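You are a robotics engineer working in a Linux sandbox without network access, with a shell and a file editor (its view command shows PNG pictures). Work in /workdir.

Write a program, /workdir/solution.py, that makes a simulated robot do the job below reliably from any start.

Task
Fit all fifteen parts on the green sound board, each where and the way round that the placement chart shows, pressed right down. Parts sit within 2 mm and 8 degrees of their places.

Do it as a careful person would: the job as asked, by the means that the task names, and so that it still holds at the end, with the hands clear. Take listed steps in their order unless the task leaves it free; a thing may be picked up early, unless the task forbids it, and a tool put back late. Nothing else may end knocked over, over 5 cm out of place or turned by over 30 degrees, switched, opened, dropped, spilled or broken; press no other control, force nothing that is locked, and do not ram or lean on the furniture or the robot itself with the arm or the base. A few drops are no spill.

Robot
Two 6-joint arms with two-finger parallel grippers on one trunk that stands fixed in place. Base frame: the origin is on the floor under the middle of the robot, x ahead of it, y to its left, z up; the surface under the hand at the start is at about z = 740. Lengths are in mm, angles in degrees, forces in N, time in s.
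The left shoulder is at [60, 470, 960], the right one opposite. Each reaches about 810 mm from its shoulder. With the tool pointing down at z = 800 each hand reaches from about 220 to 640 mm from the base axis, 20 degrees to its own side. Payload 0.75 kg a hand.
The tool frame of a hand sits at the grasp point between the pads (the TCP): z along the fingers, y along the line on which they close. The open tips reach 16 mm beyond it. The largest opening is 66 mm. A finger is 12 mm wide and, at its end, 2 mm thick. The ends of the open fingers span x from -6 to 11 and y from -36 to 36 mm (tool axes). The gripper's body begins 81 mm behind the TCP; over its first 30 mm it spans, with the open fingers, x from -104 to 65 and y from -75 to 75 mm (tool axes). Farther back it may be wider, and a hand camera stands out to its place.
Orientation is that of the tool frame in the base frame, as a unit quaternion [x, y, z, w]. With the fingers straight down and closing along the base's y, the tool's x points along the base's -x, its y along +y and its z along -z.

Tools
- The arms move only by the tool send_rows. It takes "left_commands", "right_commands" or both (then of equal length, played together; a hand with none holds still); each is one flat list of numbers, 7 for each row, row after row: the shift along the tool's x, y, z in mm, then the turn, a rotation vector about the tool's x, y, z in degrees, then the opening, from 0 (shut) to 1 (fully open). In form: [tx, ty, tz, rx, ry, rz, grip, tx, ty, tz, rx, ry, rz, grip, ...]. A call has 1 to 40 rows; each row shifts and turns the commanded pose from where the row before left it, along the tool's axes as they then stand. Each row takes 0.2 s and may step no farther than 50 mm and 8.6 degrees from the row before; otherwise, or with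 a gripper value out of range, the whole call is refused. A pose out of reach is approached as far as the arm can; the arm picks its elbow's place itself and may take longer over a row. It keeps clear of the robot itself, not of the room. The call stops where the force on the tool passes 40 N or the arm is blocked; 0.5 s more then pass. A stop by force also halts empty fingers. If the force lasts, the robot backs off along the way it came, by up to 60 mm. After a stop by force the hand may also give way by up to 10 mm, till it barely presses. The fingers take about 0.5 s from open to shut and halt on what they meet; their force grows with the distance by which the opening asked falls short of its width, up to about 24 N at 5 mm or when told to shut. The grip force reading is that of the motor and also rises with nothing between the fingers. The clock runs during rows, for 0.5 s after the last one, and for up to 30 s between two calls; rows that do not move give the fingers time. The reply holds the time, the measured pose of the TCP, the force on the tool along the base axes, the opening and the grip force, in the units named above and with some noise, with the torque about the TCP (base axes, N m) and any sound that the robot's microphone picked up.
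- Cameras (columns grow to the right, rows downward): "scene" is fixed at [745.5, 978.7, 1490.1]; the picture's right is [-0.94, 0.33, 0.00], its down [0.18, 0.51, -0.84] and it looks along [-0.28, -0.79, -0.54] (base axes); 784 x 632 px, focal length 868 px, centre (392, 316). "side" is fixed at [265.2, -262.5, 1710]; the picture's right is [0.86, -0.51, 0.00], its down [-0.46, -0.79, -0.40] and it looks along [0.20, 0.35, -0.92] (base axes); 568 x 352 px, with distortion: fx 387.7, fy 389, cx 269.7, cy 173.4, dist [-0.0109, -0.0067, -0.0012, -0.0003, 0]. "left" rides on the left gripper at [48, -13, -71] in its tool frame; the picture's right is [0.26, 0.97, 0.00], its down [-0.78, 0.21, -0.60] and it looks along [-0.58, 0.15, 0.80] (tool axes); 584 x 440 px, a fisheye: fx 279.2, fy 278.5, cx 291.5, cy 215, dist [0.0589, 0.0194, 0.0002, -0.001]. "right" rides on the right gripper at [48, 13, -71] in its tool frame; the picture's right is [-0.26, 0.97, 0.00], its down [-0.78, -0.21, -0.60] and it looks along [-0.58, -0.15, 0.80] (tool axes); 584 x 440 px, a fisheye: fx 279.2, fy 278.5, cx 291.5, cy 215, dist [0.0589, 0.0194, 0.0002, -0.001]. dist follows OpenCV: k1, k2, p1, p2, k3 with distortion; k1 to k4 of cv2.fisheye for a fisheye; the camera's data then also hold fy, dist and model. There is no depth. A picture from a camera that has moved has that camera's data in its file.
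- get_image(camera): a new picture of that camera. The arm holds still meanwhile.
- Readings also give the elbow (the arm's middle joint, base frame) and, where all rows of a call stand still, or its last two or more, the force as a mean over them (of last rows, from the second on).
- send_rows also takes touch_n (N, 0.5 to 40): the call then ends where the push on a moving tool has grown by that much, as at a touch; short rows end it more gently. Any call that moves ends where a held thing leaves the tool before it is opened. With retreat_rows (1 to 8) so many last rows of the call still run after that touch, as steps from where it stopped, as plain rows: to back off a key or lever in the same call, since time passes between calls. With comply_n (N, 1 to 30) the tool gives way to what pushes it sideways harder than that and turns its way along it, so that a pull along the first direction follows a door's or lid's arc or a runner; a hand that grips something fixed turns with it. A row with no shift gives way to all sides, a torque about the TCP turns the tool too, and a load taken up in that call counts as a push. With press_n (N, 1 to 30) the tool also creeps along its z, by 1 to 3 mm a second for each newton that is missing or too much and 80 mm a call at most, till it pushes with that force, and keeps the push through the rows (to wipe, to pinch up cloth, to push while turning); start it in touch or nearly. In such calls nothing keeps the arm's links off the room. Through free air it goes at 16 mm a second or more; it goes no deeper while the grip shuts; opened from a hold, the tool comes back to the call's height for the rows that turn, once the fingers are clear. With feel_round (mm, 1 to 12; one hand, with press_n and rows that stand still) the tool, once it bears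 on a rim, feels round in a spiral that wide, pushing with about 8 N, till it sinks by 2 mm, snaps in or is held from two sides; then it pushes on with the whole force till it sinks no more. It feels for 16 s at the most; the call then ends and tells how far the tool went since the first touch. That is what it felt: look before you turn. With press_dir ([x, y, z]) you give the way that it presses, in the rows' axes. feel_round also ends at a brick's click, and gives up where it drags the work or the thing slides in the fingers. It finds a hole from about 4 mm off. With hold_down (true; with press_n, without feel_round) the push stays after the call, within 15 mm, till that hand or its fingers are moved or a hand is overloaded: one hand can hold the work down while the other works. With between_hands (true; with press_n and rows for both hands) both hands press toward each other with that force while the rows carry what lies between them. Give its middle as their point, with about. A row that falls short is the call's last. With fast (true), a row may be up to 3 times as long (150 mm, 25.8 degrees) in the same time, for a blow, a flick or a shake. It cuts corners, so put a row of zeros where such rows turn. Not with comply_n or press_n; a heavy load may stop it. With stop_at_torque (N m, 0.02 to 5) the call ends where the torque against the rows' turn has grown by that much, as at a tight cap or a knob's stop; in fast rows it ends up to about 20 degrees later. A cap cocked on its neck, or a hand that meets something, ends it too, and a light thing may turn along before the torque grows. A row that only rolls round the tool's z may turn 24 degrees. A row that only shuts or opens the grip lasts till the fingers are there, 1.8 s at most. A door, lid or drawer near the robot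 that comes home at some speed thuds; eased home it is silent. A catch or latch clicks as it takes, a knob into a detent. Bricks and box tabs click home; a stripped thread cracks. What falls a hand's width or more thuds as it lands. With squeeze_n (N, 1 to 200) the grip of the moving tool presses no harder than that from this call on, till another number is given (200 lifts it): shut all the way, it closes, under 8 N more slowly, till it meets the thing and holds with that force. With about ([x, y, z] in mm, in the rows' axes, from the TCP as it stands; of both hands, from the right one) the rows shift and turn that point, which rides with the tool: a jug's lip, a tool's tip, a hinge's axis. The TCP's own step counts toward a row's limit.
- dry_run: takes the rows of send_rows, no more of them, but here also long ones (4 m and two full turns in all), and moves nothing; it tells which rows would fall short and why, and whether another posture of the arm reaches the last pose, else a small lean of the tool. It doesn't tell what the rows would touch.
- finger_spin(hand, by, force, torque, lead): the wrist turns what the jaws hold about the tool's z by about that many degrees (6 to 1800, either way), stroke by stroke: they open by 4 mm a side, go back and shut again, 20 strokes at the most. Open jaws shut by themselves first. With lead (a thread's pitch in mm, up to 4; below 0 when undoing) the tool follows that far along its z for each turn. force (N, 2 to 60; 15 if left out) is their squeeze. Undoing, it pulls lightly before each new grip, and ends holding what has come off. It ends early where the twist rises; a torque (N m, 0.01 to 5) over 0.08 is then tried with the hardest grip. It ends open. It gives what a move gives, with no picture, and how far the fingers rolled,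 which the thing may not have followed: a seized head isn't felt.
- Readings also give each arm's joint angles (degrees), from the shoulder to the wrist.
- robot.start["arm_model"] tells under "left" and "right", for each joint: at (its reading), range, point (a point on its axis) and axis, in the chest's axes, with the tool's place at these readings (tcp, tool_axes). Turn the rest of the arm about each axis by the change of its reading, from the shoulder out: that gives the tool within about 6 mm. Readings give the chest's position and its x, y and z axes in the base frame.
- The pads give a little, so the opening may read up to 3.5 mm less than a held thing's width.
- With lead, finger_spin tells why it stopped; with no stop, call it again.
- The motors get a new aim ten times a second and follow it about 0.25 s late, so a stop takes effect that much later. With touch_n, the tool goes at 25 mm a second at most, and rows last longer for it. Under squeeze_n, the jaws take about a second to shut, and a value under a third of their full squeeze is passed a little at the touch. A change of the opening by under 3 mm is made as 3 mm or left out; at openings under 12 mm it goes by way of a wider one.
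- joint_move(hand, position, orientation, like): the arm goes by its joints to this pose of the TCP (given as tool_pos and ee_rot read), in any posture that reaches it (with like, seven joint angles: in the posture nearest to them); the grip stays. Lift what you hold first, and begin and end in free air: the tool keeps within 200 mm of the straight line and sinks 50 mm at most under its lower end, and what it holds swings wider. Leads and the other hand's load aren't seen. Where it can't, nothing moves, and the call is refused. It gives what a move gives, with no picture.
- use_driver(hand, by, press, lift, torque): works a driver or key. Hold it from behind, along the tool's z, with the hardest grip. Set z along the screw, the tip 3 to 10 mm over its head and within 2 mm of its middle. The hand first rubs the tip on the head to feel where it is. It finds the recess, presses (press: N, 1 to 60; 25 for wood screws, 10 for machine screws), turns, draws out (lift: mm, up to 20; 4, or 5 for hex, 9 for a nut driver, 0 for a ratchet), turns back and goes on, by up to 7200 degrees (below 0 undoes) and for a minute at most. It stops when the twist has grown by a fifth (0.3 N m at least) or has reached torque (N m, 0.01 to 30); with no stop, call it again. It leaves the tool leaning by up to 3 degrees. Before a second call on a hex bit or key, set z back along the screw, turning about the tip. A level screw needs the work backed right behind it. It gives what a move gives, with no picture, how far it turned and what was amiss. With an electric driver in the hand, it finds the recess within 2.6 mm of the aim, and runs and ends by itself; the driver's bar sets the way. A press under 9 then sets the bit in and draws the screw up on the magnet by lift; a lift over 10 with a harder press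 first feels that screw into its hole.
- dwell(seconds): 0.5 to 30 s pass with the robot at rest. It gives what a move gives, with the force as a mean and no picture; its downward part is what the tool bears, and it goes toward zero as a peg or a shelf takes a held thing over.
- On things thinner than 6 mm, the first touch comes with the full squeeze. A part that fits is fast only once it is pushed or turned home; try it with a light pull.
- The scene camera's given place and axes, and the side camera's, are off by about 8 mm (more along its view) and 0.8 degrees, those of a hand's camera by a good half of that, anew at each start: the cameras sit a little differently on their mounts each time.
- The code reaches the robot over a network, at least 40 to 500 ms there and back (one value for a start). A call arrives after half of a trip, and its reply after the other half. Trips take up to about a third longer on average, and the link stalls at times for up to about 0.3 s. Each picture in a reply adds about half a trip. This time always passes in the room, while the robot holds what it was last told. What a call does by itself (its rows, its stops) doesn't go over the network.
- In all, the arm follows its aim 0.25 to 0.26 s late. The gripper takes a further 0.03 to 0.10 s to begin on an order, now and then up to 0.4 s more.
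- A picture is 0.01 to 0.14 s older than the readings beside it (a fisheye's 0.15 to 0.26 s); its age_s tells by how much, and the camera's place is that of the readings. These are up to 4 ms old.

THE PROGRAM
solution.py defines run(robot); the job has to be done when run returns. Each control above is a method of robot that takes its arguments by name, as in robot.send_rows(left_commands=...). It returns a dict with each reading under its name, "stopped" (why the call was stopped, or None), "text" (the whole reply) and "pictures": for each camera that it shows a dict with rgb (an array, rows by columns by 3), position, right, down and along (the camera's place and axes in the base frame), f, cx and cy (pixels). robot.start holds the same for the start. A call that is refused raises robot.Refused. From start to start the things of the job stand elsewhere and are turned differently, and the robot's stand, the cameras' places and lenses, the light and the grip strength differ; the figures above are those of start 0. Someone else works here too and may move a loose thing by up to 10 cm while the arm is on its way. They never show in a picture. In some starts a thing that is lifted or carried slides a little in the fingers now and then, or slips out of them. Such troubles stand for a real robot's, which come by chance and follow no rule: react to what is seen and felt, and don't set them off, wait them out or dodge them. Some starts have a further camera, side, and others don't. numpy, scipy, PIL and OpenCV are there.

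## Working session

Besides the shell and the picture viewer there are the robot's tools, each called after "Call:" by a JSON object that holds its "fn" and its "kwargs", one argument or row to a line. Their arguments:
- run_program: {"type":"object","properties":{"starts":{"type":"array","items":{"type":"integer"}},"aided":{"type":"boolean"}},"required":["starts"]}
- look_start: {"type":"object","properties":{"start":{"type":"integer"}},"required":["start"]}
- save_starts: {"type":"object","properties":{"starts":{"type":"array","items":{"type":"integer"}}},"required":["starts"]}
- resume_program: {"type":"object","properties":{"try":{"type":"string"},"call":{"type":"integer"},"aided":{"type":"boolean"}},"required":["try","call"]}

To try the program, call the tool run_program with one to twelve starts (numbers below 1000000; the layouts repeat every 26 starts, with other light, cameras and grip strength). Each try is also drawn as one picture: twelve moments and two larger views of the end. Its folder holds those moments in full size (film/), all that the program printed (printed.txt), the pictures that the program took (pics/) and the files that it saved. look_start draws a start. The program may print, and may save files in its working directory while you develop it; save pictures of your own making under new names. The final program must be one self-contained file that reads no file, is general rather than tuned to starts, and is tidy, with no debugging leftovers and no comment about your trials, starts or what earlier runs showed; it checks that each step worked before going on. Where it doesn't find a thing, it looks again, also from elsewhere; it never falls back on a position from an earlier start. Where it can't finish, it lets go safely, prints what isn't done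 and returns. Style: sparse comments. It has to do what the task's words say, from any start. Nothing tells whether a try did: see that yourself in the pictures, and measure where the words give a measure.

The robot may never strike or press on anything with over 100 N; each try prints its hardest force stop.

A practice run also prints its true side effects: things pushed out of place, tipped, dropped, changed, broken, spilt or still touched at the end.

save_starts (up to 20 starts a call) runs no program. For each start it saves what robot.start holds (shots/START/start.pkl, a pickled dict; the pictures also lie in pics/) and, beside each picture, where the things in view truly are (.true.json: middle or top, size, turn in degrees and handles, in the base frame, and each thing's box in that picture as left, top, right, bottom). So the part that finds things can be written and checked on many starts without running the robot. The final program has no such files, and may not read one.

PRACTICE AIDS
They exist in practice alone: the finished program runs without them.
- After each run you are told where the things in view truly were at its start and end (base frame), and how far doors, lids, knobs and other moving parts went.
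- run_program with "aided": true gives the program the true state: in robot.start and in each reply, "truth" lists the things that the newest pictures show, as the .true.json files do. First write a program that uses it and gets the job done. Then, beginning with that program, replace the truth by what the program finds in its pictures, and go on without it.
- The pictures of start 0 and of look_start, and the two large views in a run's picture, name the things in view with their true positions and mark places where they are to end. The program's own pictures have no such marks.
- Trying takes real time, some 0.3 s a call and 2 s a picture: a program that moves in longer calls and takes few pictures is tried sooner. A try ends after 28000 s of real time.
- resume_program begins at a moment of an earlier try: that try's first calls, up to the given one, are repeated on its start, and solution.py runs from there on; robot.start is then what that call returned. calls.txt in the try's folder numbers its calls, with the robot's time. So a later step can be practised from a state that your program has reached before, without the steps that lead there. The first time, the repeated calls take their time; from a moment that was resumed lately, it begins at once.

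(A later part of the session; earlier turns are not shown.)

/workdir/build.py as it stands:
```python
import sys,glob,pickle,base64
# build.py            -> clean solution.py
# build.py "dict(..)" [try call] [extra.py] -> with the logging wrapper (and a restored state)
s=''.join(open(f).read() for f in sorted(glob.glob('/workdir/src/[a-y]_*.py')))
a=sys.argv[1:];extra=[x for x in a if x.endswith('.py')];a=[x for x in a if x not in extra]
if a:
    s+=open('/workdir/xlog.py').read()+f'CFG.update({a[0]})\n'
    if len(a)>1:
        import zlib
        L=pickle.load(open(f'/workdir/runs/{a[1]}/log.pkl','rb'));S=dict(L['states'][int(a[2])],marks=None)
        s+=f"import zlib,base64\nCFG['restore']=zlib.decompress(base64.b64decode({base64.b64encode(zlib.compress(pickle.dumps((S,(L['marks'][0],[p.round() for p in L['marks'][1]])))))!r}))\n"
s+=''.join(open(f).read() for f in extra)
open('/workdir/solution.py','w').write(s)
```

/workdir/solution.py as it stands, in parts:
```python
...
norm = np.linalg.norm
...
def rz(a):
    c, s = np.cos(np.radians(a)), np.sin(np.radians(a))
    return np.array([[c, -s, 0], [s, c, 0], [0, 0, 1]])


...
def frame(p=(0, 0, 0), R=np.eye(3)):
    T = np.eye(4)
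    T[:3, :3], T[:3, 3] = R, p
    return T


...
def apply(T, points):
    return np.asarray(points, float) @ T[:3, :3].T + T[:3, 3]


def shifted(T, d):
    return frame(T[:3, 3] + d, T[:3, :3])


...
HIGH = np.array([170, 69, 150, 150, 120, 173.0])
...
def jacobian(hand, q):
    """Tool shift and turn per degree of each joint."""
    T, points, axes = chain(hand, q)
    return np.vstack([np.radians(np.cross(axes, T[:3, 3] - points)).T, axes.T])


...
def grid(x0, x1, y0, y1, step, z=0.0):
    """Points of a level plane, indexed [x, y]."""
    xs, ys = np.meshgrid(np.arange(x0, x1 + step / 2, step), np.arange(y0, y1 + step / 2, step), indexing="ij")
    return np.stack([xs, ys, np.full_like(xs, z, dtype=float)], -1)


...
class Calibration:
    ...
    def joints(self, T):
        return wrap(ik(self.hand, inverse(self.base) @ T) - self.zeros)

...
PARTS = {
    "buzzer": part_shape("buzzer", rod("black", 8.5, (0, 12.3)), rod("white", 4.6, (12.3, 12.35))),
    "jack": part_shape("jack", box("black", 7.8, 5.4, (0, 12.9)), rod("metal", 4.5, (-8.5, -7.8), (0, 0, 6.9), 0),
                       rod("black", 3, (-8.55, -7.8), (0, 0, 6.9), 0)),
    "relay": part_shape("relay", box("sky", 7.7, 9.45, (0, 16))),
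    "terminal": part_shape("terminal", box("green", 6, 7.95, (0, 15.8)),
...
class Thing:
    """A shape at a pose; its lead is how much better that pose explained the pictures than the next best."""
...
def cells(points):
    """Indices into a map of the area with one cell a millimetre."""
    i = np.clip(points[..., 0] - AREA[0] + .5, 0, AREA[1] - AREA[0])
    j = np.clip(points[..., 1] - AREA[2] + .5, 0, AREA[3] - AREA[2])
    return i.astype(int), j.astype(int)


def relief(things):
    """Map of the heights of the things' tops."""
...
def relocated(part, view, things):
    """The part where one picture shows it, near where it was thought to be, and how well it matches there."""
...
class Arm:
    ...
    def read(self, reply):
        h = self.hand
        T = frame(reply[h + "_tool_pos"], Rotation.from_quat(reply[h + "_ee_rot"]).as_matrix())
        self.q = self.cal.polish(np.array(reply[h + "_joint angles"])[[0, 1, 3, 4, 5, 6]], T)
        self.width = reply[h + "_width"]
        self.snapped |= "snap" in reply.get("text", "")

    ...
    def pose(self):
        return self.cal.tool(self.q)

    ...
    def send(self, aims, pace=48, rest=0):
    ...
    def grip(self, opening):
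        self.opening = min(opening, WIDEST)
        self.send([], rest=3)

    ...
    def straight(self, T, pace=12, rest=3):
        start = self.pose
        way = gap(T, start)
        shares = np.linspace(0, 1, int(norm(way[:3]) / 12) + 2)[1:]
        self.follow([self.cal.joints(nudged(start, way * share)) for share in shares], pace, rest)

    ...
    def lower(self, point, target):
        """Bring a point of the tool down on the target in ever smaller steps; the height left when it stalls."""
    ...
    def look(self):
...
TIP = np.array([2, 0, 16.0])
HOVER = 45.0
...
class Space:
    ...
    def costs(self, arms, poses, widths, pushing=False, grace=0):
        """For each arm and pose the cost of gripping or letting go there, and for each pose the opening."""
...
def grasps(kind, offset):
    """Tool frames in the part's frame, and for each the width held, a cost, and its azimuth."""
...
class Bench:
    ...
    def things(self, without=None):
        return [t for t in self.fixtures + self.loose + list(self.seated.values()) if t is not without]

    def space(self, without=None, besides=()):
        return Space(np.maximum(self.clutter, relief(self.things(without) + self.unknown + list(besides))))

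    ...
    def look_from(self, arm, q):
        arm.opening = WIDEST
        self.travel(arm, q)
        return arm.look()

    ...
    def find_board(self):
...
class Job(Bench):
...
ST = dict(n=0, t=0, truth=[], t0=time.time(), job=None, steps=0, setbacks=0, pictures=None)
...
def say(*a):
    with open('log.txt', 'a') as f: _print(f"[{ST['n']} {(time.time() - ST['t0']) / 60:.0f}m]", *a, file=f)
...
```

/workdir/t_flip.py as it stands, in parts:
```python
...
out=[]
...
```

```bash
cd /workdir && ls x*.py; grep -l "wedg\|stuck\|rock" x*.py; for r in 031_start0 032_start16; do ls runs/$r; tail -n 32 runs/$r/log.txt 2>/dev/null | cut -c1-220; done
```

```text
x1.py
x10.py
x11.py
x12.py
x13.py
x2.py
x3.py
x4.py
x5.py
x6.py
x7.py
x8.py
x9.py
xlog.py
x8.py
calls.txt
film
film.png
log.pkl
log.txt
pics
printed.txt
solution.py
[38 3m] cal left 8 8 [541.2 -27.6] [0.26, 0.37, 0.15, 0.04, 0.16, 0.05]
[38 3m] terminal left 0.9162059432574015 lean 22.000000000000014 tip [0.  0.6 4.1] az 90
[52 3m] twist gripped 11.2 [(array([0., 0., 0.]), -1.0, 0)]
[54 3m]   5 (array([0. , 0.1, 2.5]), 3.4, 11.5, [-2.9, 9.1, -15.7]) (array([ 1.5, -0. ,  2.7]), -3.0, 11.5, [-6.9, 0.3, 5.2])
[56 3m]   10 (array([2. , 0.6, 5.9]), 8.0, 12.2, [-7.8, 12.1, -1.5]) (array([4.9, 0.3, 5.7]), -8.4, 12.6, [6.3, -7.4, -9.4])
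[60 3m]   18 (array([8.3, 2.9, 9.9]), 17.2, 12.6, [-7.1, 11.8, -5.1]) [(array([0., 0., 0.]), 0.0, 0)] (array([13.7,  0.1,  9.5]), -17.5, 10.8, [0.9, -0.7, 4.4]) [(array([0., 0., 0.]), -1.0, 0)]
[62 3m] the left arm stopped: stopped in row 2 (left hand): the held thing left the tool; the comm [(array([0., 0., 0.]), -1.0, 0)]
[73 4m] rock x gripped 11.2 [(array([0., 0., 0.]), -1.0, 0)]
[75 4m]   4 (array([ 0.8, -0.6,  0. ]), 3.4, 11.5, [2.9, -6.1, -1.7]) (array([0.7, 0.8, 3.2]), -3.9, 11.9, [-12.8, 14.5, -6.6])
[77 4m]   8 (array([ 2.7, -0.6,  3.8]), 7.6, 12.2, [5.0, -7.0, -4.3]) (array([3.5, 1.4, 6.8]), -8.0, 11.5, [-10.0, 15.9, -8.8])
[79 4m] !! Traceback (most recent call last):
  File "solution.py", line 1975, in run
    try: _run(Spy(robot))
         ~~~~^^^^^^^^^^^^
  File "solution.py", line 1866, in run
    job.work()
    ~~~~~~~~^^
  File "solution.py", line 2015, in work
    else: act(frame(foot)@frame(R=turn(sgn*amp*axis/norm(axis)))@frame(-foot)@origin,12*Z)
          ~~~^^^^^^^^^^^^^^^^^^^^^^^^^^^^^^^^^^^^^^^^^^^^^^^^^^^^^^^^^^^^^^^^^^^^^^^^^^^^^
  File "solution.py", line 2010, in act
    arm.send([np.minimum(q+lead+give,HIGH+1)],pace=15,rest=1)
    ~~~~~~~~^^^^^^^^^^^^^^^^^^^^^^^^^^^^^^^^^^^^^^^^^^^^^^^^^
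  File "solution.py", line 1064, in send
    rows += self.rows_to(aim, pace)
            ~~~~~~~~~~~~^^^^^^^^^^^
  File "solution.py", line 1051, in rows_to
    count = int(abs(aim - self.aim).max() / 12) + 1
            ~~~^^^^^^^^^^^^^^^^^^^^^^^^^^^^^^^^
ValueError: cannot convert float NaN to integer

[79 4m] end; seated 0
calls.txt
film
film.png
log.pkl
log.txt
pics
printed.txt
solution.py
[20 1m] cal right 7 7 [521.  -23.6] [0.2, 0.17, 0.24, 0.05, 0.08, 0.05]
[39 2m] cal left 8 8 [521.  -23.6] [0.34, 0.19, 0.24, 0.1, 0.13, 0.07]
[39 2m] film cap False right 0.7768154377964975 lean 22.000000000000014 tip [-0.  -0.6  4.1] az 270
[48 3m]  lower [-1.3  0.   0.1]
[50 3m] gripped 9.0 [(array([0., 0., 0.]), 0.0, 0)]
[52 3m] 6 [-0.1 -0.6 -4.7] 8.7 [-7.0, 7.6, -2.5] [(array([0., 0., 0.]), 0.0, 0)]
[54 3m] the right arm stopped: stopped in row 10 (right hand): the arm was blocked; the commanded  [(array([0., 1., 0.]), 0.0, 0)]
[64 3m] gripped 9.0 [(array([0., 1., 0.]), 1.0, 0)]
[66 3m] -6 [-1.  -3.2 -2.3] 9.0 [22.4, 6.4, -7.8] [(array([0., 2., 0.]), 1.0, 0)]
[68 3m] the right arm stopped: stopped in row 8 (right hand): the force on the tool passed its lim [(array([0., 2., 0.]), 0.0, 0)]
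[70 3m] stopped early
[70 3m] end; seated 0
```

```bash
cd /workdir && tail -n 62 runs/032_start16/solution.py; for r in 031_start3 031_start13 031_start17 032_start23 032_start25 032_start8; do echo $r; tail -n +3 runs/$r/log.txt | grep -v "^  \|Traceb\|^$" | cut -c1-200 | head -16; done
```

```text
        S, marks = pickle.loads(CFG['restore']); ST['n'] = S['n']; robot.start.setdefault('pictures', {})
        for h in SIDE: robot.start['pictures'].setdefault(h, dict(position=[0, 0, 0]))
        survey, regret = Bench.survey, Job.regret
        Bench.find_board = lambda s: restore(s, S, marks)
        Job.regret = lambda s, n: 0
    if CFG.get('first'): Job.regret = lambda s, n: 99 * any(p.kind == SLOTS[n][0] != 'voice module' and p.T[2, 2] > .9 for p in s.loose) + (9 * (len(CFG['first']) - CFG['first'].index(n)) if n in CFG['first'] else 0)
    try: _run(Spy(robot))
    except Stop: say('stopped early')
    except Exception: print(traceback.format_exc()[-900:])
    finally:
        j = ST['job']; say('end; seated', len(j.seated)); _print('seated', len(j.seated), 'steps', ST['steps'], 'setbacks', ST['setbacks'], f"{(time.time() - ST['t0']) / 60:.0f} min")
        if j.atlas: LOG['marks'] = (j.atlas.marks, j.atlas.patterns); LOG['states'][ST['n']] = state(j); LOG['cal'] = {a.hand: a.cal.x for a in j.arms}
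        pickle.dump(LOG, open('log.pkl', 'wb'))
CFG.update(dict(steps=40,setbacks=7))

KIND={'amplifier module':'amplifier','audio transformer':'transformer','buzzer':'buzzer','choke coil':'choke','film capacitor':'film cap','large capacitor':'large cap','power jack':'jack','relay':'relay','small capacitor':'small cap','terminal block':'terminal','voice module':'voice module','volume control':'volume'}
def work(j):
    T0=j.arms[0].robot.start['truth']
    j.find_board(); j.clutter=np.maximum(relief([])+22,j.clutter*(j.clutter>900))
    nominal=min([(522,-20),(522,-120)],key=lambda b:norm(j.board[:2,3]-b));off=j.board[:3,3]-np.r_[nominal,754]
    ts=[t for t in T0+ST['truth'] if t['name'] in KIND and t['name']!='voice module' and t['centre'][2]>754]
    t=max(ts,key=lambda t:abs(t['centre'][1]-nominal[1]));onpad=abs(t['centre'][1]-nominal[1])>110
    kind=KIND[t['name']];R=rz(t['yaw']+90)
    part=Thing(kind,PARTS[kind],frame(np.array(t['centre'])+off-R@PARTS[kind].middle,R));j.loose.append(part)
    j.clutter[cells(grid(-80,80,-80,80,.7)+part.centre)]=752
    frames,widths,fees,az=grasps(kind,0)
    cost,op=j.space(part).costs(j.arms,part.T@frames,widths,True);cost=cost+fees+.03*widths+.1*(frames[:,:3,:3]@TIP+frames[:,:3,3])[:,2]
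    a,g=np.unravel_index(cost.argmin(),cost.shape);arm=j.arms[a];goal=part.T@frames[g]
    say(kind,onpad,arm.hand,cost.min(),'lean',np.degrees(np.arccos(-goal[2,2])),'tip',apply(frames[g],TIP),'az',az[g])
    v=j.look_from(arm,arm.cal.joints(shifted(goal,HOVER*Z)));v.slack=.1
    part.T=relocated(part,v,j.things(part))[0].T;goal=part.T@frames[g]
    foot=part.T[:3,3].copy()
    def tr():
        arm.look();return [(np.array(u['centre'])-t['centre'],u['yaw']-t['yaw'],u['tilt']) for u in ST['truth'] if u['name']==t['name'] and norm(np.array(u['centre'])-t['centre'])<90]+[('pad',u['centre'],u['yaw'],u['tilt']) for u in ST['truth'] if 'tray' in u['name'] and norm(np.array(u['centre'])-t['centre'])<130 and onpad]
    def act(T,F,lead,pace=15):
        q=arm.cal.joints(T)
        if np.isnan(q).any(): return say('nan')
        give=np.degrees(np.degrees(F@jacobian(arm.hand,q)[:3])/1000/arm.STIFFNESS)
        arm.send([np.minimum(q+lead+give,HIGH+1)],pace=pace,rest=2)
    if onpad:
        arm.opening=op[g]+2;arm.straight(shifted(goal,14*Z));arm.lower(TIP,apply(goal,TIP));arm.grip(0)
        origin=arm.pose;lead=arm.aim-arm.q;say('gripped',arm.width,tr());axis=np.cross(goal[:3,1],Z);axis/=norm(axis)
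        try:
            for amp in (5,10,15,20,25):
                for sgn in (1,-1):
                    act(frame(foot+(2+amp*.22)*Z)@frame(R=turn(sgn*amp*axis))@frame(-foot)@origin,0*Z,lead)
                    d=arm.pose@inverse(origin);say(amp*sgn,apply(d,foot)-foot,round(float(turn_of(d[:3,:3])@axis),1),arm.width,LOG['moves'][-1][4],tr())
            act(shifted(origin,8*Z),0*Z,lead);say('end',tr())
        except Setback as e: say(str(e)[:90],tr())
        arm.grip(op[g]+6);arm.straight(shifted(arm.pose,45*Z));say(tr());raise Stop
    goal=shifted(goal,(part.shape.high[2]-4-apply(frames[g],TIP)[2])*Z)
    for sgn in (1,-1):
        try:
            arm.opening=op[g]+2;arm.straight(shifted(goal,14*Z));arm.lower(TIP,apply(goal,TIP));arm.grip(0)
            origin=arm.pose;lead=arm.aim-arm.q;say('gripped',arm.width,tr())
            for F in (6,12,17,22,26,30,34):
                act(origin,sgn*F*goal[:3,1],lead,6);say(sgn*F,arm.pose[:3,3]-origin[:3,3],arm.width,LOG['moves'][-1][4],tr())
            act(origin,0*Z,lead)
        except Setback as e: say(str(e)[:90],tr())
        arm.grip(op[g]+6);arm.straight(shifted(arm.pose,25*Z))
    raise Stop
Job.work=work
031_start3
[39 3m] film cap right 0.7768154377964975 lean 22.000000000000014 tip [0.  0.6 4.1] az 90
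[53 3m] twist gripped 8.8 [(array([0., 0., 0.]), 0.0, 0)]
[55 3m]   5 (array([-0.5,  0.7,  2.9]), 2.7, 9.1, [-7.8, -3.2, -9.7]) (array([-0.2,  2.2,  1.9]), -3.2, 8.6, [-1.2, -1.2, -1.5])
[57 3m]   10 (array([-1.1,  3.4,  3.9]), 7.4, 9.6, [-9.7, -5.3, -9.8]) (array([-0.7,  4.7,  1.9]), -7.2, 9.1, [3.8, 2.0, -2.1])
[61 3m]   18 (array([-2.5,  6.4,  5.5]), 15.8, 11.2, [-7.2, -2.1, -11.9]) [(array([0., 0., 0.]), 0.0, 0)] (array([-0.9, 10.5,  2.2]), -16.0, 10.1, [4.7, 7.0, -3.9]) [(array([0., 0., 0.]), 0.0, 0)]
[63 3m] the right arm stopped: stopped in row 7 (right hand): the held thing left the tool; the co [(array([0., 0., 0.]), 0.0, 0)]
[78 4m] rock x gripped 8.6 [(array([0., 0., 0.]), 0.0, 0)]
[80 4m]   4 (array([0.1, 1.1, 0.3]), 3.1, 8.8, [0.7, -0.8, -3.7]) (array([-1. ,  1.3,  3.9]), -3.4, 8.6, [-11.5, -8.3, -10.2])
[82 4m]   8 (array([0.4, 2.8, 2.5]), 7.5, 9.6, [-5.9, -3.8, 0.5]) (array([-1.8,  3.1,  6.6]), -7.9, 8.6, [-13.9, -8.7, -4.2])
[86 4m]   14 (array([0.1, 5.4, 6.3]), 14.2, 9.9, [-2.8, -1.9, 0.8]) [(array([0., 1., 0.]), 0.0, 0)] (array([-2.6,  6.4, 10.8]), -13.4, 8.6, [12.7, 5.8, -19.2]) [(array([0., 1., 0.]), 0.0, 0)]
[88 4m] the right arm stopped: stopped in row 3 (right hand): the force on the tool passed its lim [(array([0., 1., 0.]), 0.0, 0)]
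[101 4m] the right arm stopped: stopped in row 2 (right hand): the force on the tool passed its lim [(array([0., 1., 0.]), 0.0, 0)]
[112 5m] drag x gripped 8.6 [(array([0., 1., 0.]), 0.0, 0)]
[114 5m] the right arm stopped: stopped in row 7 (right hand): the arm was blocked; the commanded p [(array([0., 1., 0.]), 0.0, 0)]
[123 5m]  lower [-0.8 -0.6 -0.1]
[125 5m] drag y gripped 8.6 [(array([0., 1., 0.]), 0.0, 0)]
031_start13
[39 3m] large cap left 1.1970345308898915 lean 22.000000000000014 tip [2.2 0.  6.6] az 0
[52 3m] the left arm stopped: stopped in row 1 (left hand): the force on the tool passed its limit [(array([0., 0., 0.]), -3.0, 0)]
[60 3m]  lower [-1.1 -0.   0.1]
[62 3m] rock x gripped 16.9 [(array([0., 0., 0.]), -10.0, 0)]
[64 4m]   4 (array([-0.4,  0.9,  3.6]), 3.4, 16.9, [-9.5, 8.3, -11.0]) (array([0.9, 0.5, 2.7]), -3.0, 16.7, [2.1, 1.1, -0.2])
[66 4m]   8 (array([-1.1,  0.9,  4.6]), 7.7, 18.0, [-15.4, 12.4, -7.6]) (array([ 1.1, -0.9,  3.2]), -7.0, 17.6, [4.0, -2.5, -3.9])
[70 4m]   14 (array([-2.8, -1.6,  3.7]), 13.4, 20.0, [-14.9, 10.6, -11.1]) [(array([1., 0., 0.]), -9.0, 1)] (array([  1.6, -15.7,   2.1]), -14.8, 14.9, [17.2, -17.2, -14.0]) [(array([0., 0., 0.]), -9.
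ValueError: cannot convert float NaN to integer
[70 4m] end; seated 0
031_start17
[39 3m] buzzer right 1.0318154377964974 lean 22.000000000000014 tip [-0.6  0.   4.1] az 180
[52 3m]  lower [0.7 0.7 0.4]
[54 3m] twist gripped 15.5 [(array([0., 0., 0.]), 0.0, 0)]
[56 3m]   5 (array([ 0.9, -0.1,  0.2]), 3.8, 15.5, [-3.7, 0.4, 0.2]) (array([ 0.9, -0.7,  1.1]), -4.4, 15.5, [-15.3, -12.6, -10.3])
[58 3m]   10 (array([ 3.4, -0.9,  0.9]), 9.2, 15.6, [-0.1, 0.8, -0.2]) (array([ 2.7, -2.1,  2.8]), -9.3, 15.5, [-12.1, -12.2, -10.8])
[62 3m] the right arm stopped: stopped in row 6 (right hand): the held thing left the tool; the co [(array([0., 1., 0.]), 0.0, 1)]
[76 4m] rock x gripped 15.6 [(array([0., 1., 0.]), 0.0, 1)]
[78 4m]   4 (array([-0.6, -0.8,  1. ]), 3.2, 15.5, [-12.0, -9.1, -12.3]) (array([ 0.3, -0.1,  0.7]), -3.2, 16.1, [1.4, 3.5, -1.0])
[80 4m]   8 (array([-0.7, -1.1,  2.5]), 7.8, 16.0, [-16.6, -13.4, -9.3]) (array([1.1, 0.1, 2.2]), -7.4, 16.5, [-1.6, 0.6, 0.5])
[82 4m] the right arm stopped: stopped in row 5 (right hand): the held thing left the tool; the co [(array([0., 1., 0.]), 0.0, 1)]
[94 4m] rock y gripped 15.6 [(array([0., 1., 0.]), 0.0, 1)]
[96 4m]   5 (array([ 0.8, -0.8,  0.2]), 5.5, 15.6, [5.5, 5.9, -5.1]) (array([-1.3, -0.2,  1.4]), -4.6, 15.6, [-10.6, -9.5, -14.2])
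[100 4m]   10 (array([ 1.7, -1.1,  1.8]), 10.7, 15.6, [3.9, 7.1, -6.1]) [(array([0., 1., 0.]), 0.0, 1)] (array([-1.4,  0.1,  3.4]), -9.8, 15.5, [-14.0, -10.8, -11.8]) [(array([0., 1., 0.]), 0.0, 0)]
[104 4m]   18 (array([ 2.1, -1.3,  3.9]), 19.4, 15.4, [2.0, 5.5, -6.1]) [(array([0., 1., 0.]), 0.0, 0)] (array([-1.5,  0.2,  5.1]), -18.1, 15.5, [-19.8, -13.8, -8.4]) [(array([0., 1., 0.]), 0.0, 0)]
[106 5m]  end [ 1.  -0.6  4.5] [(array([0., 1., 0.]), 0.0, 0)]
[119 5m] drag x gripped 15.5 [(array([0., 1., 0.]), 0.0, 0)]
032_start23
[38 3m] film cap True right 0.7768154377964975 lean 22.000000000000014 tip [-0.  -0.6  4.1] az 270
[48 3m]  lower [-1.1  0.  -0.2]
[50 3m] gripped 7.8 [(array([0., 0., 0.]), 0.0, 0), ('pad', [522.0, -210.0, 746.0], -90.0, 0)]
[52 3m] 5 [ 0.7  0.2 -0.4] 4.3 7.8 [4.5, 2.8, 3.1] [(array([ 0.,  1., -1.]), 0.0, 2), ('pad', [522.0, -210.0, 746.0], -90.0, 0)]
[54 3m] -5 [-0.5  1.3  3.2] -4.3 7.8 [-8.9, -4.1, 2.8] [(array([0., 1., 3.]), 0.0, 4), ('pad', [521.0, -209.0, 750.0], -90.0, 3)]
[56 3m] 10 [ 1.8  1.  -0.9] 9.6 8.7 [7.5, 4.7, 1.0] [(array([ 0.,  1., -1.]), 0.0, 3), ('pad', [522.0, -209.0, 746.0], -90.0, 0)]
[58 3m] -10 [ 2.  -0.9  6. ] -9.0 8.1 [-8.0, -4.4, 3.0] [(array([ 2., -2.,  6.]), 0.0, 7), ('pad', [522.0, -211.0, 755.0], -92.0, 6)]
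[60 3m] 15 [ 2.3 -1.2 -1.6] 14.4 9.6 [8.7, 4.3, 0.7] [(array([ 0.,  0., -1.]), 1.0, 4), ('pad', [521.0, -211.0, 746.0], -92.0, 0)]
[62 3m] -15 [ 3.9 -2.6  7.3] -13.7 8.7 [-7.8, -4.3, 3.2] [(array([ 4., -4.,  9.]), -1.0, 10), ('pad', [521.0, -212.0, 758.0], -95.0, 8)]
[64 3m] 20 [ 4.6 -3.7  0.7] 19.5 10.8 [7.3, 4.4, 1.3] [(array([ 1., -2.,  1.]), 2.0, 3), ('pad', [520.0, -211.0, 748.0], -95.0, 1)]
[66 4m] -20 [ 4.4 -4.8  7.7] -19.1 9.3 [-9.3, -5.6, 3.5] [(array([ 5., -7., 10.]), -3.0, 11), ('pad', [520.0, -214.0, 758.0], -98.0, 8)]
[68 4m] 25 [ 5.6 -5.4  3.1] 25.0 12.0 [9.4, 4.6, -0.2] [(array([ 1., -4.,  3.]), 3.0, 6), ('pad', [519.0, -212.0, 749.0], -98.0, 2)]
[70 4m] -25 [ 5.3 -5.2  9.1] -24.0 10.2 [-12.1, -5.5, 4.0] [(array([ 6., -9., 11.]), -5.0, 13), ('pad', [520.0, -214.0, 758.0], -100.0, 8)]
[72 4m] end [(array([ 0., -5.,  1.]), -2.0, 7), ('pad', [516.0, -211.0, 746.0], -100.0, 0)]
[75 4m] [(array([ 1., -2., -1.]), -7.0, 6), ('pad', [516.0, -212.0, 746.0], -100.0, 0)]
[75 4m] stopped early
032_start25
[39 2m] film cap True right 0.7768154377964975 lean 22.000000000000014 tip [0.  0.6 4.1] az 90
[57 3m] gripped 7.9 [(array([ 0.,  0., -1.]), 0.0, 0), ('pad', [522.0, -210.0, 746.0], -90.0, 0)]
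[59 3m] 5 [-0.6 -0.1  4.6] 4.3 7.9 [-5.9, -4.3, 1.0] [(array([0., 0., 4.]), 0.0, 2), ('pad', [521.0, -210.0, 749.0], -90.0, 2)]
[61 3m] -5 [-0.3 -0.6 -0.4] -4.4 8.3 [5.2, 5.9, 2.0] [(array([-1., -1., -1.]), 0.0, 1), ('pad', [521.0, -211.0, 746.0], -90.0, 0)]
[63 3m] 10 [-0.2 -2.7  5.4] 9.1 8.6 [-6.7, -6.0, 2.2] [(array([ 0., -2.,  5.]), 1.0, 3), ('pad', [522.0, -212.0, 749.0], -90.0, 2)]
[65 3m] -10 [ 0.8 -3.1  0.2] -9.1 8.6 [5.0, 4.0, 0.0] [(array([-1., -3.,  1.]), 0.0, 4), ('pad', [522.0, -214.0, 752.0], -91.0, 4)]
[67 3m] 15 [ 2.7 -2.   7.5] 13.4 9.4 [-7.2, -5.8, 2.5] [(array([ 4., -2.,  8.]), 0.0, 4), ('pad', [526.0, -213.0, 751.0], -91.0, 3)]
[69 3m] -15 [ 3.1 -4.3  2.4] -14.9 8.6 [6.3, 5.1, 0.8] [(array([ 1., -5.,  4.]), -2.0, 11), ('pad', [525.0, -217.0, 762.0], -92.0, 10)]
[71 3m] 20 [ 6.7 -3.4  9.6] 18.0 10.1 [-5.5, -6.2, 3.0] [(array([ 8., -3., 10.]), 1.0, 5), ('pad', [529.0, -214.0, 752.0], -90.0, 4)]
[73 3m] -20 [ 5.  -4.7  5. ] -19.9 8.3 [6.0, 4.4, 1.8] [(array([ 2., -6.,  6.]), -3.0, 18), ('pad', [526.0, -218.0, 772.0], -92.0, 17)]
[75 3m] 25 [ 8.3 -7.  11. ] 22.6 11.2 [-5.3, -7.8, 3.8] [(array([10., -7., 10.]), 0.0, 7), ('pad', [532.0, -219.0, 752.0], -91.0, 4)]
[77 4m] -25 [ 8.  -8.3  7.2] -25.0 8.3 [6.9, 1.8, 1.7] [(array([  5., -11.,   8.]), -3.0, 24), ('pad', [527.0, -222.0, 781.0], -91.0, 23)]
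[79 4m] end [(array([-3., -5.,  8.]), 0.0, 9), ('pad', [520.0, -218.0, 751.0], -91.0, 6)]
[82 4m] [(array([-3., -7.,  0.]), 0.0, 3), ('pad', [520.0, -219.0, 746.0], -91.0, 0)]
[82 4m] stopped early
[82 4m] end; seated 0
032_start8
[39 2m] terminal True left 0.8833154377964976 lean 22.000000000000014 tip [-0.  -0.6  4.1] az 270
[52 3m] gripped 10.8 [(array([0., 0., 0.]), 0.0, 0), ('pad', [550.0, 165.0, 746.0], -103.0, 0)]
[54 3m] 5 [-0.1  0.1 -0.3] 4.6 10.8 [7.0, -4.3, 2.9] [(array([0., 0., 0.]), 0.0, 3), ('pad', [550.0, 165.0, 746.0], -103.0, 0)]
[56 3m] -5 [-2.3  1.   2.1] -4.5 10.8 [-6.4, 4.8, 0.7] [(array([-2.,  0.,  2.]), 1.0, 4), ('pad', [548.0, 166.0, 748.0], -101.0, 1)]
[58 3m] 10 [-1.5  0.6 -0.9] 9.5 11.3 [2.5, -1.6, 4.7] [(array([-2.,  2.,  0.]), 0.0, 6), ('pad', [548.0, 166.0, 746.0], -101.0, 0)]
[60 3m] -10 [-0.1  0.5  4. ] -9.1 11.3 [-5.3, 4.2, 2.0] [(array([-1., -1.,  5.]), 0.0, 7), ('pad', [550.0, 165.0, 750.0], -102.0, 2)]
[62 3m] 15 [0.5 2.2 1. ] 14.4 11.3 [4.8, -2.4, 2.9] [(array([0., 3., 2.]), 0.0, 11), ('pad', [550.0, 167.0, 753.0], -102.0, 8)]
[64 3m] -15 [ 0.1 -2.4  7.3] -14.2 11.3 [-6.0, 5.5, 1.8] [(array([ 0., -4.,  9.]), -1.0, 11), ('pad', [550.0, 163.0, 751.0], -102.0, 6)]
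[66 3m] 20 [2.8 1.  3.3] 19.8 11.0 [10.5, -5.4, 0.7] [(array([2., 3., 5.]), -1.0, 17), ('pad', [551.0, 166.0, 759.0], -102.0, 16)]
[68 3m] -20 [-0.1 -7.1 10.5] -18.8 11.5 [-6.5, 5.9, 3.0] [(array([ -1., -10.,  12.]), -2.0, 15), ('pad', [549.0, 159.0, 753.0], -103.0, 8)]
[70 3m] 25 [ 1.2 -1.9  3.7] 25.1 11.0 [10.4, -4.1, -0.1] [(array([0., 1., 5.]), -2.0, 22), ('pad', [549.0, 164.0, 760.0], -103.0, 17)]
[72 4m] -25 [ -2.6 -10.   10.5] -23.8 11.5 [-7.0, 6.6, 3.8] [(array([ -3., -13.,  11.]), -2.0, 20), ('pad', [547.0, 156.0, 752.0], -103.0, 7)]
[74 4m] end [(array([-4., -3.,  2.]), -1.0, 5), ('pad', [546.0, 163.0, 746.0], -103.0, 1)]
[77 4m] [(array([-4., -3.,  2.]), -1.0, 4), ('pad', [546.0, 163.0, 746.0], -103.0, 0)]
[77 4m] stopped early
[77 4m] end; seated 0
```

```bash
cd /workdir && export OMP_NUM_THREADS=1 && cat > x14.py <<'E'

KIND={'amplifier module':'amplifier','audio transformer':'transformer','buzzer':'buzzer','choke coil':'choke','film capacitor':'film cap','large capacitor':'large cap','power jack':'jack','relay':'relay','small capacitor':'small cap','terminal block':'terminal','voice module':'voice module','volume control':'volume'}
def work(j):
    T0=j.arms[0].robot.start['truth']
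    j.find_board(); j.clutter=np.maximum(relief([])+22,j.clutter*(j.clutter>900))
    nominal=min([(522,-20),(522,-120)],key=lambda b:norm(j.board[:2,3]-b));off=j.board[:3,3]-np.r_[nominal,754]
    ts=[t for t in T0+ST['truth'] if t['name'] in KIND and t['name']!='voice module' and t['centre'][2]>754]
    t=min(ts,key=lambda t:abs(t['centre'][1]-nominal[1]))
    kind=KIND[t['name']];R=rz(t['yaw']+90)
    part=Thing(kind,PARTS[kind],frame(np.array(t['centre'])+off-R@PARTS[kind].middle,R));j.loose.append(part)
    j.clutter[cells(grid(-80,80,-80,80,.7)+part.centre)]=752
    frames,widths,fees,az=grasps(kind,0)
    cost,op=j.space(part).costs(j.arms,part.T@frames,widths,True);cost=cost+fees+.03*widths+.1*(frames[:,:3,:3]@TIP+frames[:,:3,3])[:,2]
    a,g=np.unravel_index(cost.argmin(),cost.shape);arm=j.arms[a];goal=part.T@frames[g]
    say(kind,t,arm.hand,cost.min(),'lean',np.degrees(np.arccos(-goal[2,2])),'tip',apply(frames[g],TIP),'az',az[g])
    v=j.look_from(arm,arm.cal.joints(shifted(goal,HOVER*Z)));v.slack=.1
    part.T=relocated(part,v,j.things(part))[0].T;goal=part.T@frames[g]
    def tr():
        arm.look();return [(np.array(u['centre'])-t['centre'],u['yaw']-t['yaw'],u['tilt'],u['foot_top_z']) for u in ST['truth'] if u['name']==t['name'] and norm(np.array(u['centre'])-t['centre'])<90]
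    def act(T,F,lead,pace=15):
        q=arm.cal.joints(T)
        if np.isnan(q).any(): return say('nan')
        give=np.degrees(np.degrees(F@jacobian(arm.hand,q)[:3])/1000/arm.STIFFNESS)
        arm.send([np.minimum(q+lead+give,HIGH+1)],pace=pace,rest=2)
    for F in (7,11,14):
        try:
            arm.opening=op[g]+2;arm.straight(shifted(goal,14*Z));arm.lower(TIP,apply(goal,TIP));arm.grip(0)
            origin=arm.pose;lead=arm.aim-arm.q-2*arm.slack*[0,1,1,0,0,0];say('gripped',F,arm.width,tr())
            for k in range(5):
                act(origin if not k else shifted(origin,(arm.pose-origin)[2,3]*Z),F*Z,lead,4);z0=(arm.pose-origin)[:3,3]
                r=arm.robot.r.dwell(seconds=25);arm.read(r)
                say(F,z0.round(2).tolist(),(arm.pose-origin)[:3,3].round(2).tolist(),arm.width,r[arm.hand+'_contact_force'],tr())
                if arm.width<3: break
            act(arm.pose,0*Z,arm.SAG)
        except Setback as e: say(str(e)[:90],tr())
        arm.grip(op[g]+6);arm.straight(shifted(arm.pose,25*Z))
    raise Stop
Job.work=work
E
sleep 20; cat /tmp/fake.out; grep -c LOGBUG /tmp/log.txt; tail -2 /tmp/log.txt | cut -c1-150; python build.py "dict(steps=70,setbacks=14)" x14.py && python -m py_compile solution.py
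```

```text
seated 2 steps 5 setbacks 1 2 min
0
[243 2m] !! Not fitted: U1 (amplifier), C1 (large cap), C2 (large cap), T1 (transformer), U2 (voice module), K1 (relay), L1 (choke), C3 (small cap), C
[243 2m] end; seated 2
```

Call:
{"fn": "run_program", "kwargs": {
  "starts": [16,0,17],
  "aided": true
}}

```text
start 16: the program ran to its end; ended at 334 s after 102 calls; force stops 0; side effects: none; picture: runs/041_start16/film.png
truly, at the start (base frame, mm): buzzer middle [539.0, 305.0, 749.0], turned -172.0 degrees; power jack middle [397.0, -181.0, 745.0], turned -148.0 degrees; relay middle [629.0, -30.0, 748.0], turned -52.0 degrees; terminal block middle [409.0, 297.0, 746.0], turned -128.0 degrees; terminal block middle [385.0, -53.0, 746.0], turned 57.0 degrees; film capacitor middle [471.0, -74.0, 758.0], turned 74.0 degrees; choke coil middle [625.0, -184.0, 747.0], turned -86.0 degrees; volume control middle [347.0, 146.0, 747.0], turned 101.0 degrees; audio transformer middle [603.0, -137.0, 749.0], turned 33.0 degrees; small capacitor middle [409.0, 64.0, 746.0], turned -21.0 degrees; small capacitor middle [707.0, -282.0, 746.0], turned 136.0 degrees; voice module middle [588.0, -235.0, 762.0], turned -90.0 degrees; large capacitor middle [390.0, 23.0, 749.0], turned -163.0 degrees; large capacitor middle [573.0, -296.0, 749.0], turned -43.0 degrees; amplifier module middle [441.0, -315.0, 747.0], turned 120.0 degrees; minus key middle [456.0, 400.0, 755.0], turned -109.0 degrees
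truly, at the end (base frame, mm): buzzer middle [539.0, 305.0, 749.0], turned -172.0 degrees; power jack middle [397.0, -181.0, 745.0], turned -148.0 degrees; relay middle [629.0, -30.0, 748.0], turned -52.0 degrees; terminal block middle [409.0, 297.0, 746.0], turned -128.0 degrees; terminal block middle [385.0, -53.0, 746.0], turned 57.0 degrees; film capacitor middle [471.0, -77.0, 758.0], turned 74.0 degrees; choke coil middle [625.0, -184.0, 747.0], turned -86.0 degrees; volume control middle [347.0, 146.0, 747.0], turned 101.0 degrees; audio transformer middle [603.0, -137.0, 749.0], turned 33.0 degrees; small capacitor middle [409.0, 64.0, 746.0], turned -21.0 degrees; small capacitor middle [707.0, -282.0, 746.0], turned 136.0 degrees; voice module middle [588.0, -235.0, 762.0], turned -90.0 degrees; large capacitor middle [390.0, 23.0, 749.0], turned -163.0 degrees; large capacitor middle [573.0, -296.0, 749.0], turned -43.0 degrees; amplifier module middle [441.0, -315.0, 747.0], turned 120.0 degrees; white parts tray middle [522.0, -210.0, 746.0], turned -90.0 degrees
seated 0 steps 0 setbacks 0 6 min

start 0: the program ran to its end; ended at 268 s after 91 calls; force stops 0; side effects: none; picture: runs/041_start0/film.png
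truly, at the start (base frame, mm): buzzer middle [490.0, 264.0, 749.0], turned -2.0 degrees; power jack middle [636.0, -32.0, 745.0], turned 77.0 degrees; relay middle [332.0, -81.0, 748.0], turned 80.0 degrees; terminal block middle [557.0, 265.0, 746.0], turned 180.0 degrees; terminal block middle [473.0, 27.0, 758.0], turned -168.0 degrees; film capacitor middle [650.0, -228.0, 744.0], turned 150.0 degrees; choke coil middle [400.0, -265.0, 747.0], turned 159.0 degrees; volume control middle [622.0, 41.0, 747.0], turned -57.0 degrees; audio transformer middle [397.0, -166.0, 749.0], turned 146.0 degrees; small capacitor middle [606.0, 288.0, 746.0], turned 165.0 degrees; small capacitor middle [588.0, -306.0, 746.0], turned 51.0 degrees; voice module middle [588.0, -235.0, 762.0], turned -90.0 degrees; large capacitor middle [377.0, 263.0, 749.0], turned 170.0 degrees; large capacitor middle [410.0, -49.0, 749.0], turned -45.0 degrees; amplifier module middle [340.0, -32.0, 747.0], turned -64.0 degrees; minus key middle [456.0, 400.0, 755.0], turned -109.0 degrees
truly, at the end (base frame, mm): buzzer middle [490.0, 264.0, 749.0], turned -2.0 degrees; power jack middle [636.0, -32.0, 745.0], turned 77.0 degrees; relay middle [332.0, -81.0, 748.0], turned 80.0 degrees; terminal block middle [557.0, 265.0, 746.0], turned 180.0 degrees; terminal block middle [473.0, 26.0, 758.0], turned -169.0 degrees; film capacitor middle [650.0, -228.0, 744.0], turned 150.0 degrees; choke coil middle [400.0, -265.0, 747.0], turned 159.0 degrees; volume control middle [622.0, 41.0, 747.0], turned -57.0 degrees; audio transformer middle [397.0, -166.0, 749.0], turned 146.0 degrees; small capacitor middle [606.0, 288.0, 746.0], turned 165.0 degrees; small capacitor middle [588.0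, -306.0, 746.0], turned 51.0 degrees; voice module middle [588.0, -235.0, 762.0], turned -90.0 degrees; large capacitor middle [377.0, 263.0, 749.0], turned 170.0 degrees; large capacitor middle [410.0, -49.0, 749.0], turned -45.0 degrees; amplifier module middle [340.0, -32.0, 747.0], turned -64.0 degrees; pink parts tray middle [522.0, 170.0, 746.0], turned -90.0 degrees
seated 0 steps 0 setbacks 0 5 min

start 17: the program ran to its end; ended at 603 s after 129 calls; force stops 0; side effects: none; picture: runs/041_start17/film.png
truly, at the start (base frame, mm): buzzer middle [562.0, -142.0, 756.0], turned 63.0 degrees; power jack middle [331.0, -181.0, 745.0], turned -74.0 degrees; relay middle [290.0, 35.0, 748.0], turned 76.0 degrees; terminal block middle [404.0, -9.0, 746.0], turned 83.0 degrees; terminal block middle [342.0, 7.0, 746.0], turned 70.0 degrees; film capacitor middle [646.0, -148.0, 744.0], turned -126.0 degrees; choke coil middle [610.0, -105.0, 747.0], turned -134.0 degrees; volume control middle [407.0, -161.0, 747.0], turned 178.0 degrees; audio transformer middle [360.0, -72.0, 749.0], turned 147.0 degrees; small capacitor middle [649.0, 161.0, 746.0], turned 170.0 degrees; small capacitor middle [429.0, -66.0, 746.0], turned -39.0 degrees; voice module middle [588.0, -335.0, 762.0], turned -90.0 degrees; large capacitor middle [517.0, 183.0, 749.0], turned -19.0 degrees; large capacitor middle [587.0, -239.0, 749.0], turned 156.0 degrees; amplifier module middle [608.0, -436.0, 747.0], turned 66.0 degrees; pink parts tray middle [522.0, 70.0, 746.0], turned -90.0 degrees
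truly, at the end (base frame, mm): buzzer middle [562.0, -142.0, 760.0], turned 63.0 degrees; power jack middle [331.0, -181.0, 745.0], turned -74.0 degrees; relay middle [290.0, 35.0, 748.0], turned 76.0 degrees; terminal block middle [404.0, -9.0, 746.0], turned 83.0 degrees; terminal block middle [342.0, 7.0, 746.0], turned 70.0 degrees; film capacitor middle [646.0, -148.0, 744.0], turned -126.0 degrees; choke coil middle [610.0, -105.0, 747.0], turned -134.0 degrees; volume control middle [407.0, -161.0, 747.0], turned 178.0 degrees; audio transformer middle [360.0, -72.0, 749.0], turned 147.0 degrees; small capacitor middle [649.0, 161.0, 746.0], turned 170.0 degrees; small capacitor middle [429.0, -66.0, 746.0], turned -39.0 degrees; voice module middle [588.0, -335.0, 762.0], turned -90.0 degrees; large capacitor middle [517.0, 183.0, 749.0], turned -19.0 degrees; large capacitor middle [587.0, -239.0, 749.0], turned 156.0 degrees; amplifier module middle [608.0, -436.0, 747.0], turned 66.0 degrees; white parts tray middle [522.0, -310.0, 746.0], turned -90.0 degrees
seated 0 steps 0 setbacks 0 9 min
```

```bash
cd /workdir && for r in 17 16 0; do echo $r; tail -n +3 runs/041_start$r/log.txt | cut -c1-230; done
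```

```text
17
[41 2m] buzzer {'name': 'buzzer', 'centre': [562.0, -142.0, 756.0], 'size': [17.0, 17.0, 19.0], 'yaw': 63.0, 'tilt': 0, 'foot_top_z': [747.0, 766.0]} right 1.0318154377964974 lean 22.000000000000014 tip [-0.6  0.   4.1] az 180
[54 3m] gripped 7 15.5 [(array([0., 0., 0.]), 0.0, 0, [747.0, 766.0])]
[56 3m] 7 [-0.25, -0.15, 0.47] [-0.55, -0.02, 1.02] 15.5 [3.8, 2.6, -13.8] [(array([0., 0., 1.]), 0.0, 0, [747.0, 766.0])]
[58 3m] 7 [-0.65, -0.12, 1.02] [-0.66, -0.12, 1.31] 15.5 [3.5, 1.7, -14.1] [(array([0., 0., 1.]), 0.0, 0, [747.0, 766.0])]
[60 4m] 7 [-0.66, -0.12, 1.31] [-0.66, -0.12, 1.42] 15.5 [3.1, 2.3, -14.9] [(array([0., 0., 1.]), 0.0, 0, [748.0, 767.0])]
[62 4m] 7 [-0.66, -0.12, 1.42] [-0.66, -0.12, 1.71] 15.5 [3.0, 2.3, -14.9] [(array([0., 0., 1.]), 0.0, 0, [748.0, 767.0])]
[64 4m] 7 [-0.66, -0.12, 1.81] [-0.76, -0.11, 2.19] 15.5 [5.3, 3.6, -15.7] [(array([0., 0., 1.]), 0.0, 0, [748.0, 767.0])]
[78 5m] gripped 11 15.5 [(array([0., 0., 1.]), 0.0, 0, [748.0, 767.0])]
[80 5m] 11 [0.05, -0.26, 0.37] [-0.29, -0.33, 0.71] 15.5 [0.5, 0.8, -11.9] [(array([0., 0., 2.]), 0.0, 0, [748.0, 767.0])]
[82 5m] 11 [-0.29, -0.33, 0.71] [-0.17, -0.04, 0.91] 15.5 [-3.2, -3.2, -12.6] [(array([0., 0., 2.]), 0.0, 0, [748.0, 767.0])]
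[84 6m] 11 [-0.17, -0.04, 0.91] [-0.18, -0.05, 1.13] 15.5 [-2.5, -1.1, -11.4] [(array([0., 1., 2.]), 0.0, 0, [748.0, 768.0])]
[86 6m] 11 [-0.18, -0.05, 1.13] [-0.08, 0.04, 1.33] 15.5 [-1.3, -1.1, -12.9] [(array([0., 1., 2.]), 0.0, 0, [749.0, 768.0])]
[88 7m] 11 [-0.08, 0.04, 1.43] [-0.27, -0.14, 1.63] 15.5 [-1.8, -1.9, -12.4] [(array([0., 1., 2.]), 0.0, 0, [749.0, 768.0])]
[101 7m] gripped 14 15.5 [(array([0., 1., 2.]), 0.0, 0, [749.0, 768.0])]
[103 7m] 14 [-0.29, -0.41, 0.85] [-0.17, -0.3, 1.26] 15.5 [2.8, 1.5, -20.6] [(array([0., 1., 3.]), 0.0, 0, [749.0, 768.0])]
[105 8m] 14 [-0.17, -0.3, 1.26] [-0.16, -0.39, 1.66] 15.5 [4.2, 2.7, -20.4] [(array([0., 1., 3.]), 0.0, 0, [749.0, 768.0])]
[107 8m] 14 [-0.16, -0.39, 1.66] [-0.16, -0.39, 1.96] 15.5 [4.0, 3.0, -19.5] [(array([0., 1., 3.]), 0.0, 0, [750.0, 769.0])]
[109 9m] 14 [-0.07, -0.4, 2.06] [-0.31, -0.41, 2.41] 15.5 [7.4, 6.2, -20.5] [(array([0., 1., 3.]), 0.0, 0, [750.0, 769.0])]
[111 9m] 14 [-0.31, -0.41, 2.41] [-0.32, -0.41, 2.81] 15.5 [5.3, 4.5, -20.6] [(array([0., 0., 4.]), 0.0, 0, [750.0, 769.0])]
[114 9m] stopped early
[114 9m] end; seated 0
16
[38 2m] film cap {'name': 'film capacitor', 'centre': [471.0, -74.0, 758.0], 'size': [19.0, 9.0, 23.0], 'yaw': 74.0, 'tilt': 0, 'foot_top_z': [746.0, 769.0]} right 0.7768154377964975 lean 22.000000000000014 tip [-0.  -0.6  4.1] az
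[56 3m] gripped 7 9.0 [(array([0., 0., 0.]), 1.0, 0, [747.0, 770.0])]
[58 3m] 7 [0.4, 2.18, 1.25] [1.01, 8.65, 8.29] 8.8 [12.4, 6.5, -11.4] [(array([0., 5., 0.]), 1.0, 0, [747.0, 770.0])]
[60 4m] 7 [0.54, 7.2, 9.91] [4.1, 7.98, 21.79] 0.0 [2.5, 1.4, -2.1] [(array([0., 8., 0.]), 0.0, 0, [747.0, 770.0])]
[62 4m] the right arm stopped: stopped in row 1 (right hand): the held thing left the tool; the co [(array([0., 8., 0.]), 0.0, 0, [747.0, 770.0])]
[73 4m] gripped 11 9.0 [(array([0., 8., 0.]), 1.0, 0, [747.0, 770.0])]
[75 4m] 11 [0.99, 3.94, 3.83] [2.63, 5.88, 11.37] 8.8 [-10.0, -3.9, -7.4] [(array([0., 3., 0.]), 1.0, 0, [747.0, 770.0])]
[77 5m] 11 [1.82, 3.06, 11.92] [8.82, 10.52, 35.26] 0.0 [3.0, 3.1, -2.3] [(array([0., 2., 0.]), 0.0, 0, [747.0, 770.0])]
[79 5m] the right arm stopped: stopped in row 1 (right hand): the held thing left the tool; the co [(array([0., 2., 0.]), 0.0, 0, [747.0, 770.0])]
[91 5m] gripped 14 9.0 [(array([0., 2., 0.]), 0.0, 0, [747.0, 770.0])]
[93 6m] 14 [1.6, 5.27, 6.12] [10.94, 13.1, 29.07] 0.0 [0.7, 0.7, -3.1] [(array([ 0., -3.,  0.]), 0.0, 0, [747.0, 770.0])]
[95 6m] the right arm stopped: stopped in row 1 (right hand): the held thing left the tool; the co [(array([ 0., -3.,  0.]), 0.0, 0, [747.0, 770.0])]
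[97 6m] stopped early
[97 6m] end; seated 0
0
[38 2m] terminal {'name': 'terminal block', 'centre': [473.0, 27.0, 758.0], 'size': [16.0, 12.0, 23.0], 'yaw': -168.0, 'tilt': 0, 'foot_top_z': [747.0, 770.0]} left 0.9021084264813901 lean 22.000000000000014 tip [0.  0.6 4.1] az 9
[50 2m] gripped 7 11.2 [(array([0., 0., 0.]), -1.0, 0, [747.0, 770.0])]
[52 3m] 7 [0.0, -0.02, 1.99] [8.92, -2.95, 19.78] 0.0 [1.4, -2.0, -2.7] [(array([0., 0., 0.]), -1.0, 0, [747.0, 770.0])]
[54 3m] the left arm stopped: stopped in row 1 (left hand): the held thing left the tool; the comm [(array([0., 0., 0.]), -1.0, 0, [747.0, 770.0])]
[68 3m] gripped 11 11.5 [(array([0., 0., 0.]), -1.0, 0, [747.0, 770.0])]
[70 4m] 11 [0.91, -0.09, 2.34] [10.27, -5.69, 19.6] 0.0 [2.2, -3.7, -3.3] [(array([0., 0., 0.]), -1.0, 0, [747.0, 770.0])]
[72 4m] the left arm stopped: stopped in row 1 (left hand): the held thing left the tool; the comm [(array([0., 0., 0.]), -1.0, 0, [747.0, 770.0])]
[82 4m] gripped 14 11.2 [(array([0., 0., 0.]), -1.0, 0, [747.0, 770.0])]
[84 4m] 14 [1.12, 0.12, 3.43] [14.29, -7.45, 29.95] 0.0 [2.6, -4.7, -2.0] [(array([ 0., -1.,  0.]), -1.0, 0, [747.0, 770.0])]
[86 4m] the left arm stopped: stopped in row 1 (left hand): the held thing left the tool; the comm [(array([ 0., -1.,  0.]), -1.0, 0, [747.0, 770.0])]
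[88 5m] stopped early
[88 5m] end; seated 0
```

```bash
cd /workdir && export OMP_NUM_THREADS=1 && python - <<'E'
s=open('x14.py').read()
i=s.index('    for F in (7,11,14):')
s=s[:i]+'''    spent=0;F=3
    while spent<330:
        try:
            arm.opening=op[g]+2;arm.straight(shifted(goal,10*Z));arm.lower(TIP,apply(goal,TIP));arm.grip(0);arm.send([],rest=4)
            origin=arm.pose;lead=arm.aim-arm.q-2*arm.slack*[0,1,1,0,0,0];say('gripped',arm.width,tr());out=[];F=max(F-2,2)
            while spent<330 and (arm.pose-origin)[2,3]<7:
                act(shifted(origin,(arm.pose-origin)[2,3]*Z),F*Z,lead,4);z0=arm.pose[2,3]
                r=arm.robot.r.dwell(seconds=8);arm.read(r);spent+=9;d=arm.pose[2,3]-z0
                out.append(f'{F:g}:{d:.1f}')
                F+=1 if d<.25 else -1.5 if d>.6 else 0
            say(' '.join(out),(arm.pose-origin)[:3,3],arm.width,r[arm.hand+'_finger_force'],tr())
            act(arm.pose,0*Z,arm.SAG)
        except Setback as e: say(str(e)[:90],tr());spent+=20
        arm.grip(op[g]+6);arm.straight(shifted(arm.pose,15*Z))
    say(tr())
    raise Stop
Job.work=work
'''
open('x15.py','w').write(s)
E
python build.py "dict(steps=70,setbacks=14)" x15.py && python -m py_compile solution.py
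```

```text
(no output)
```

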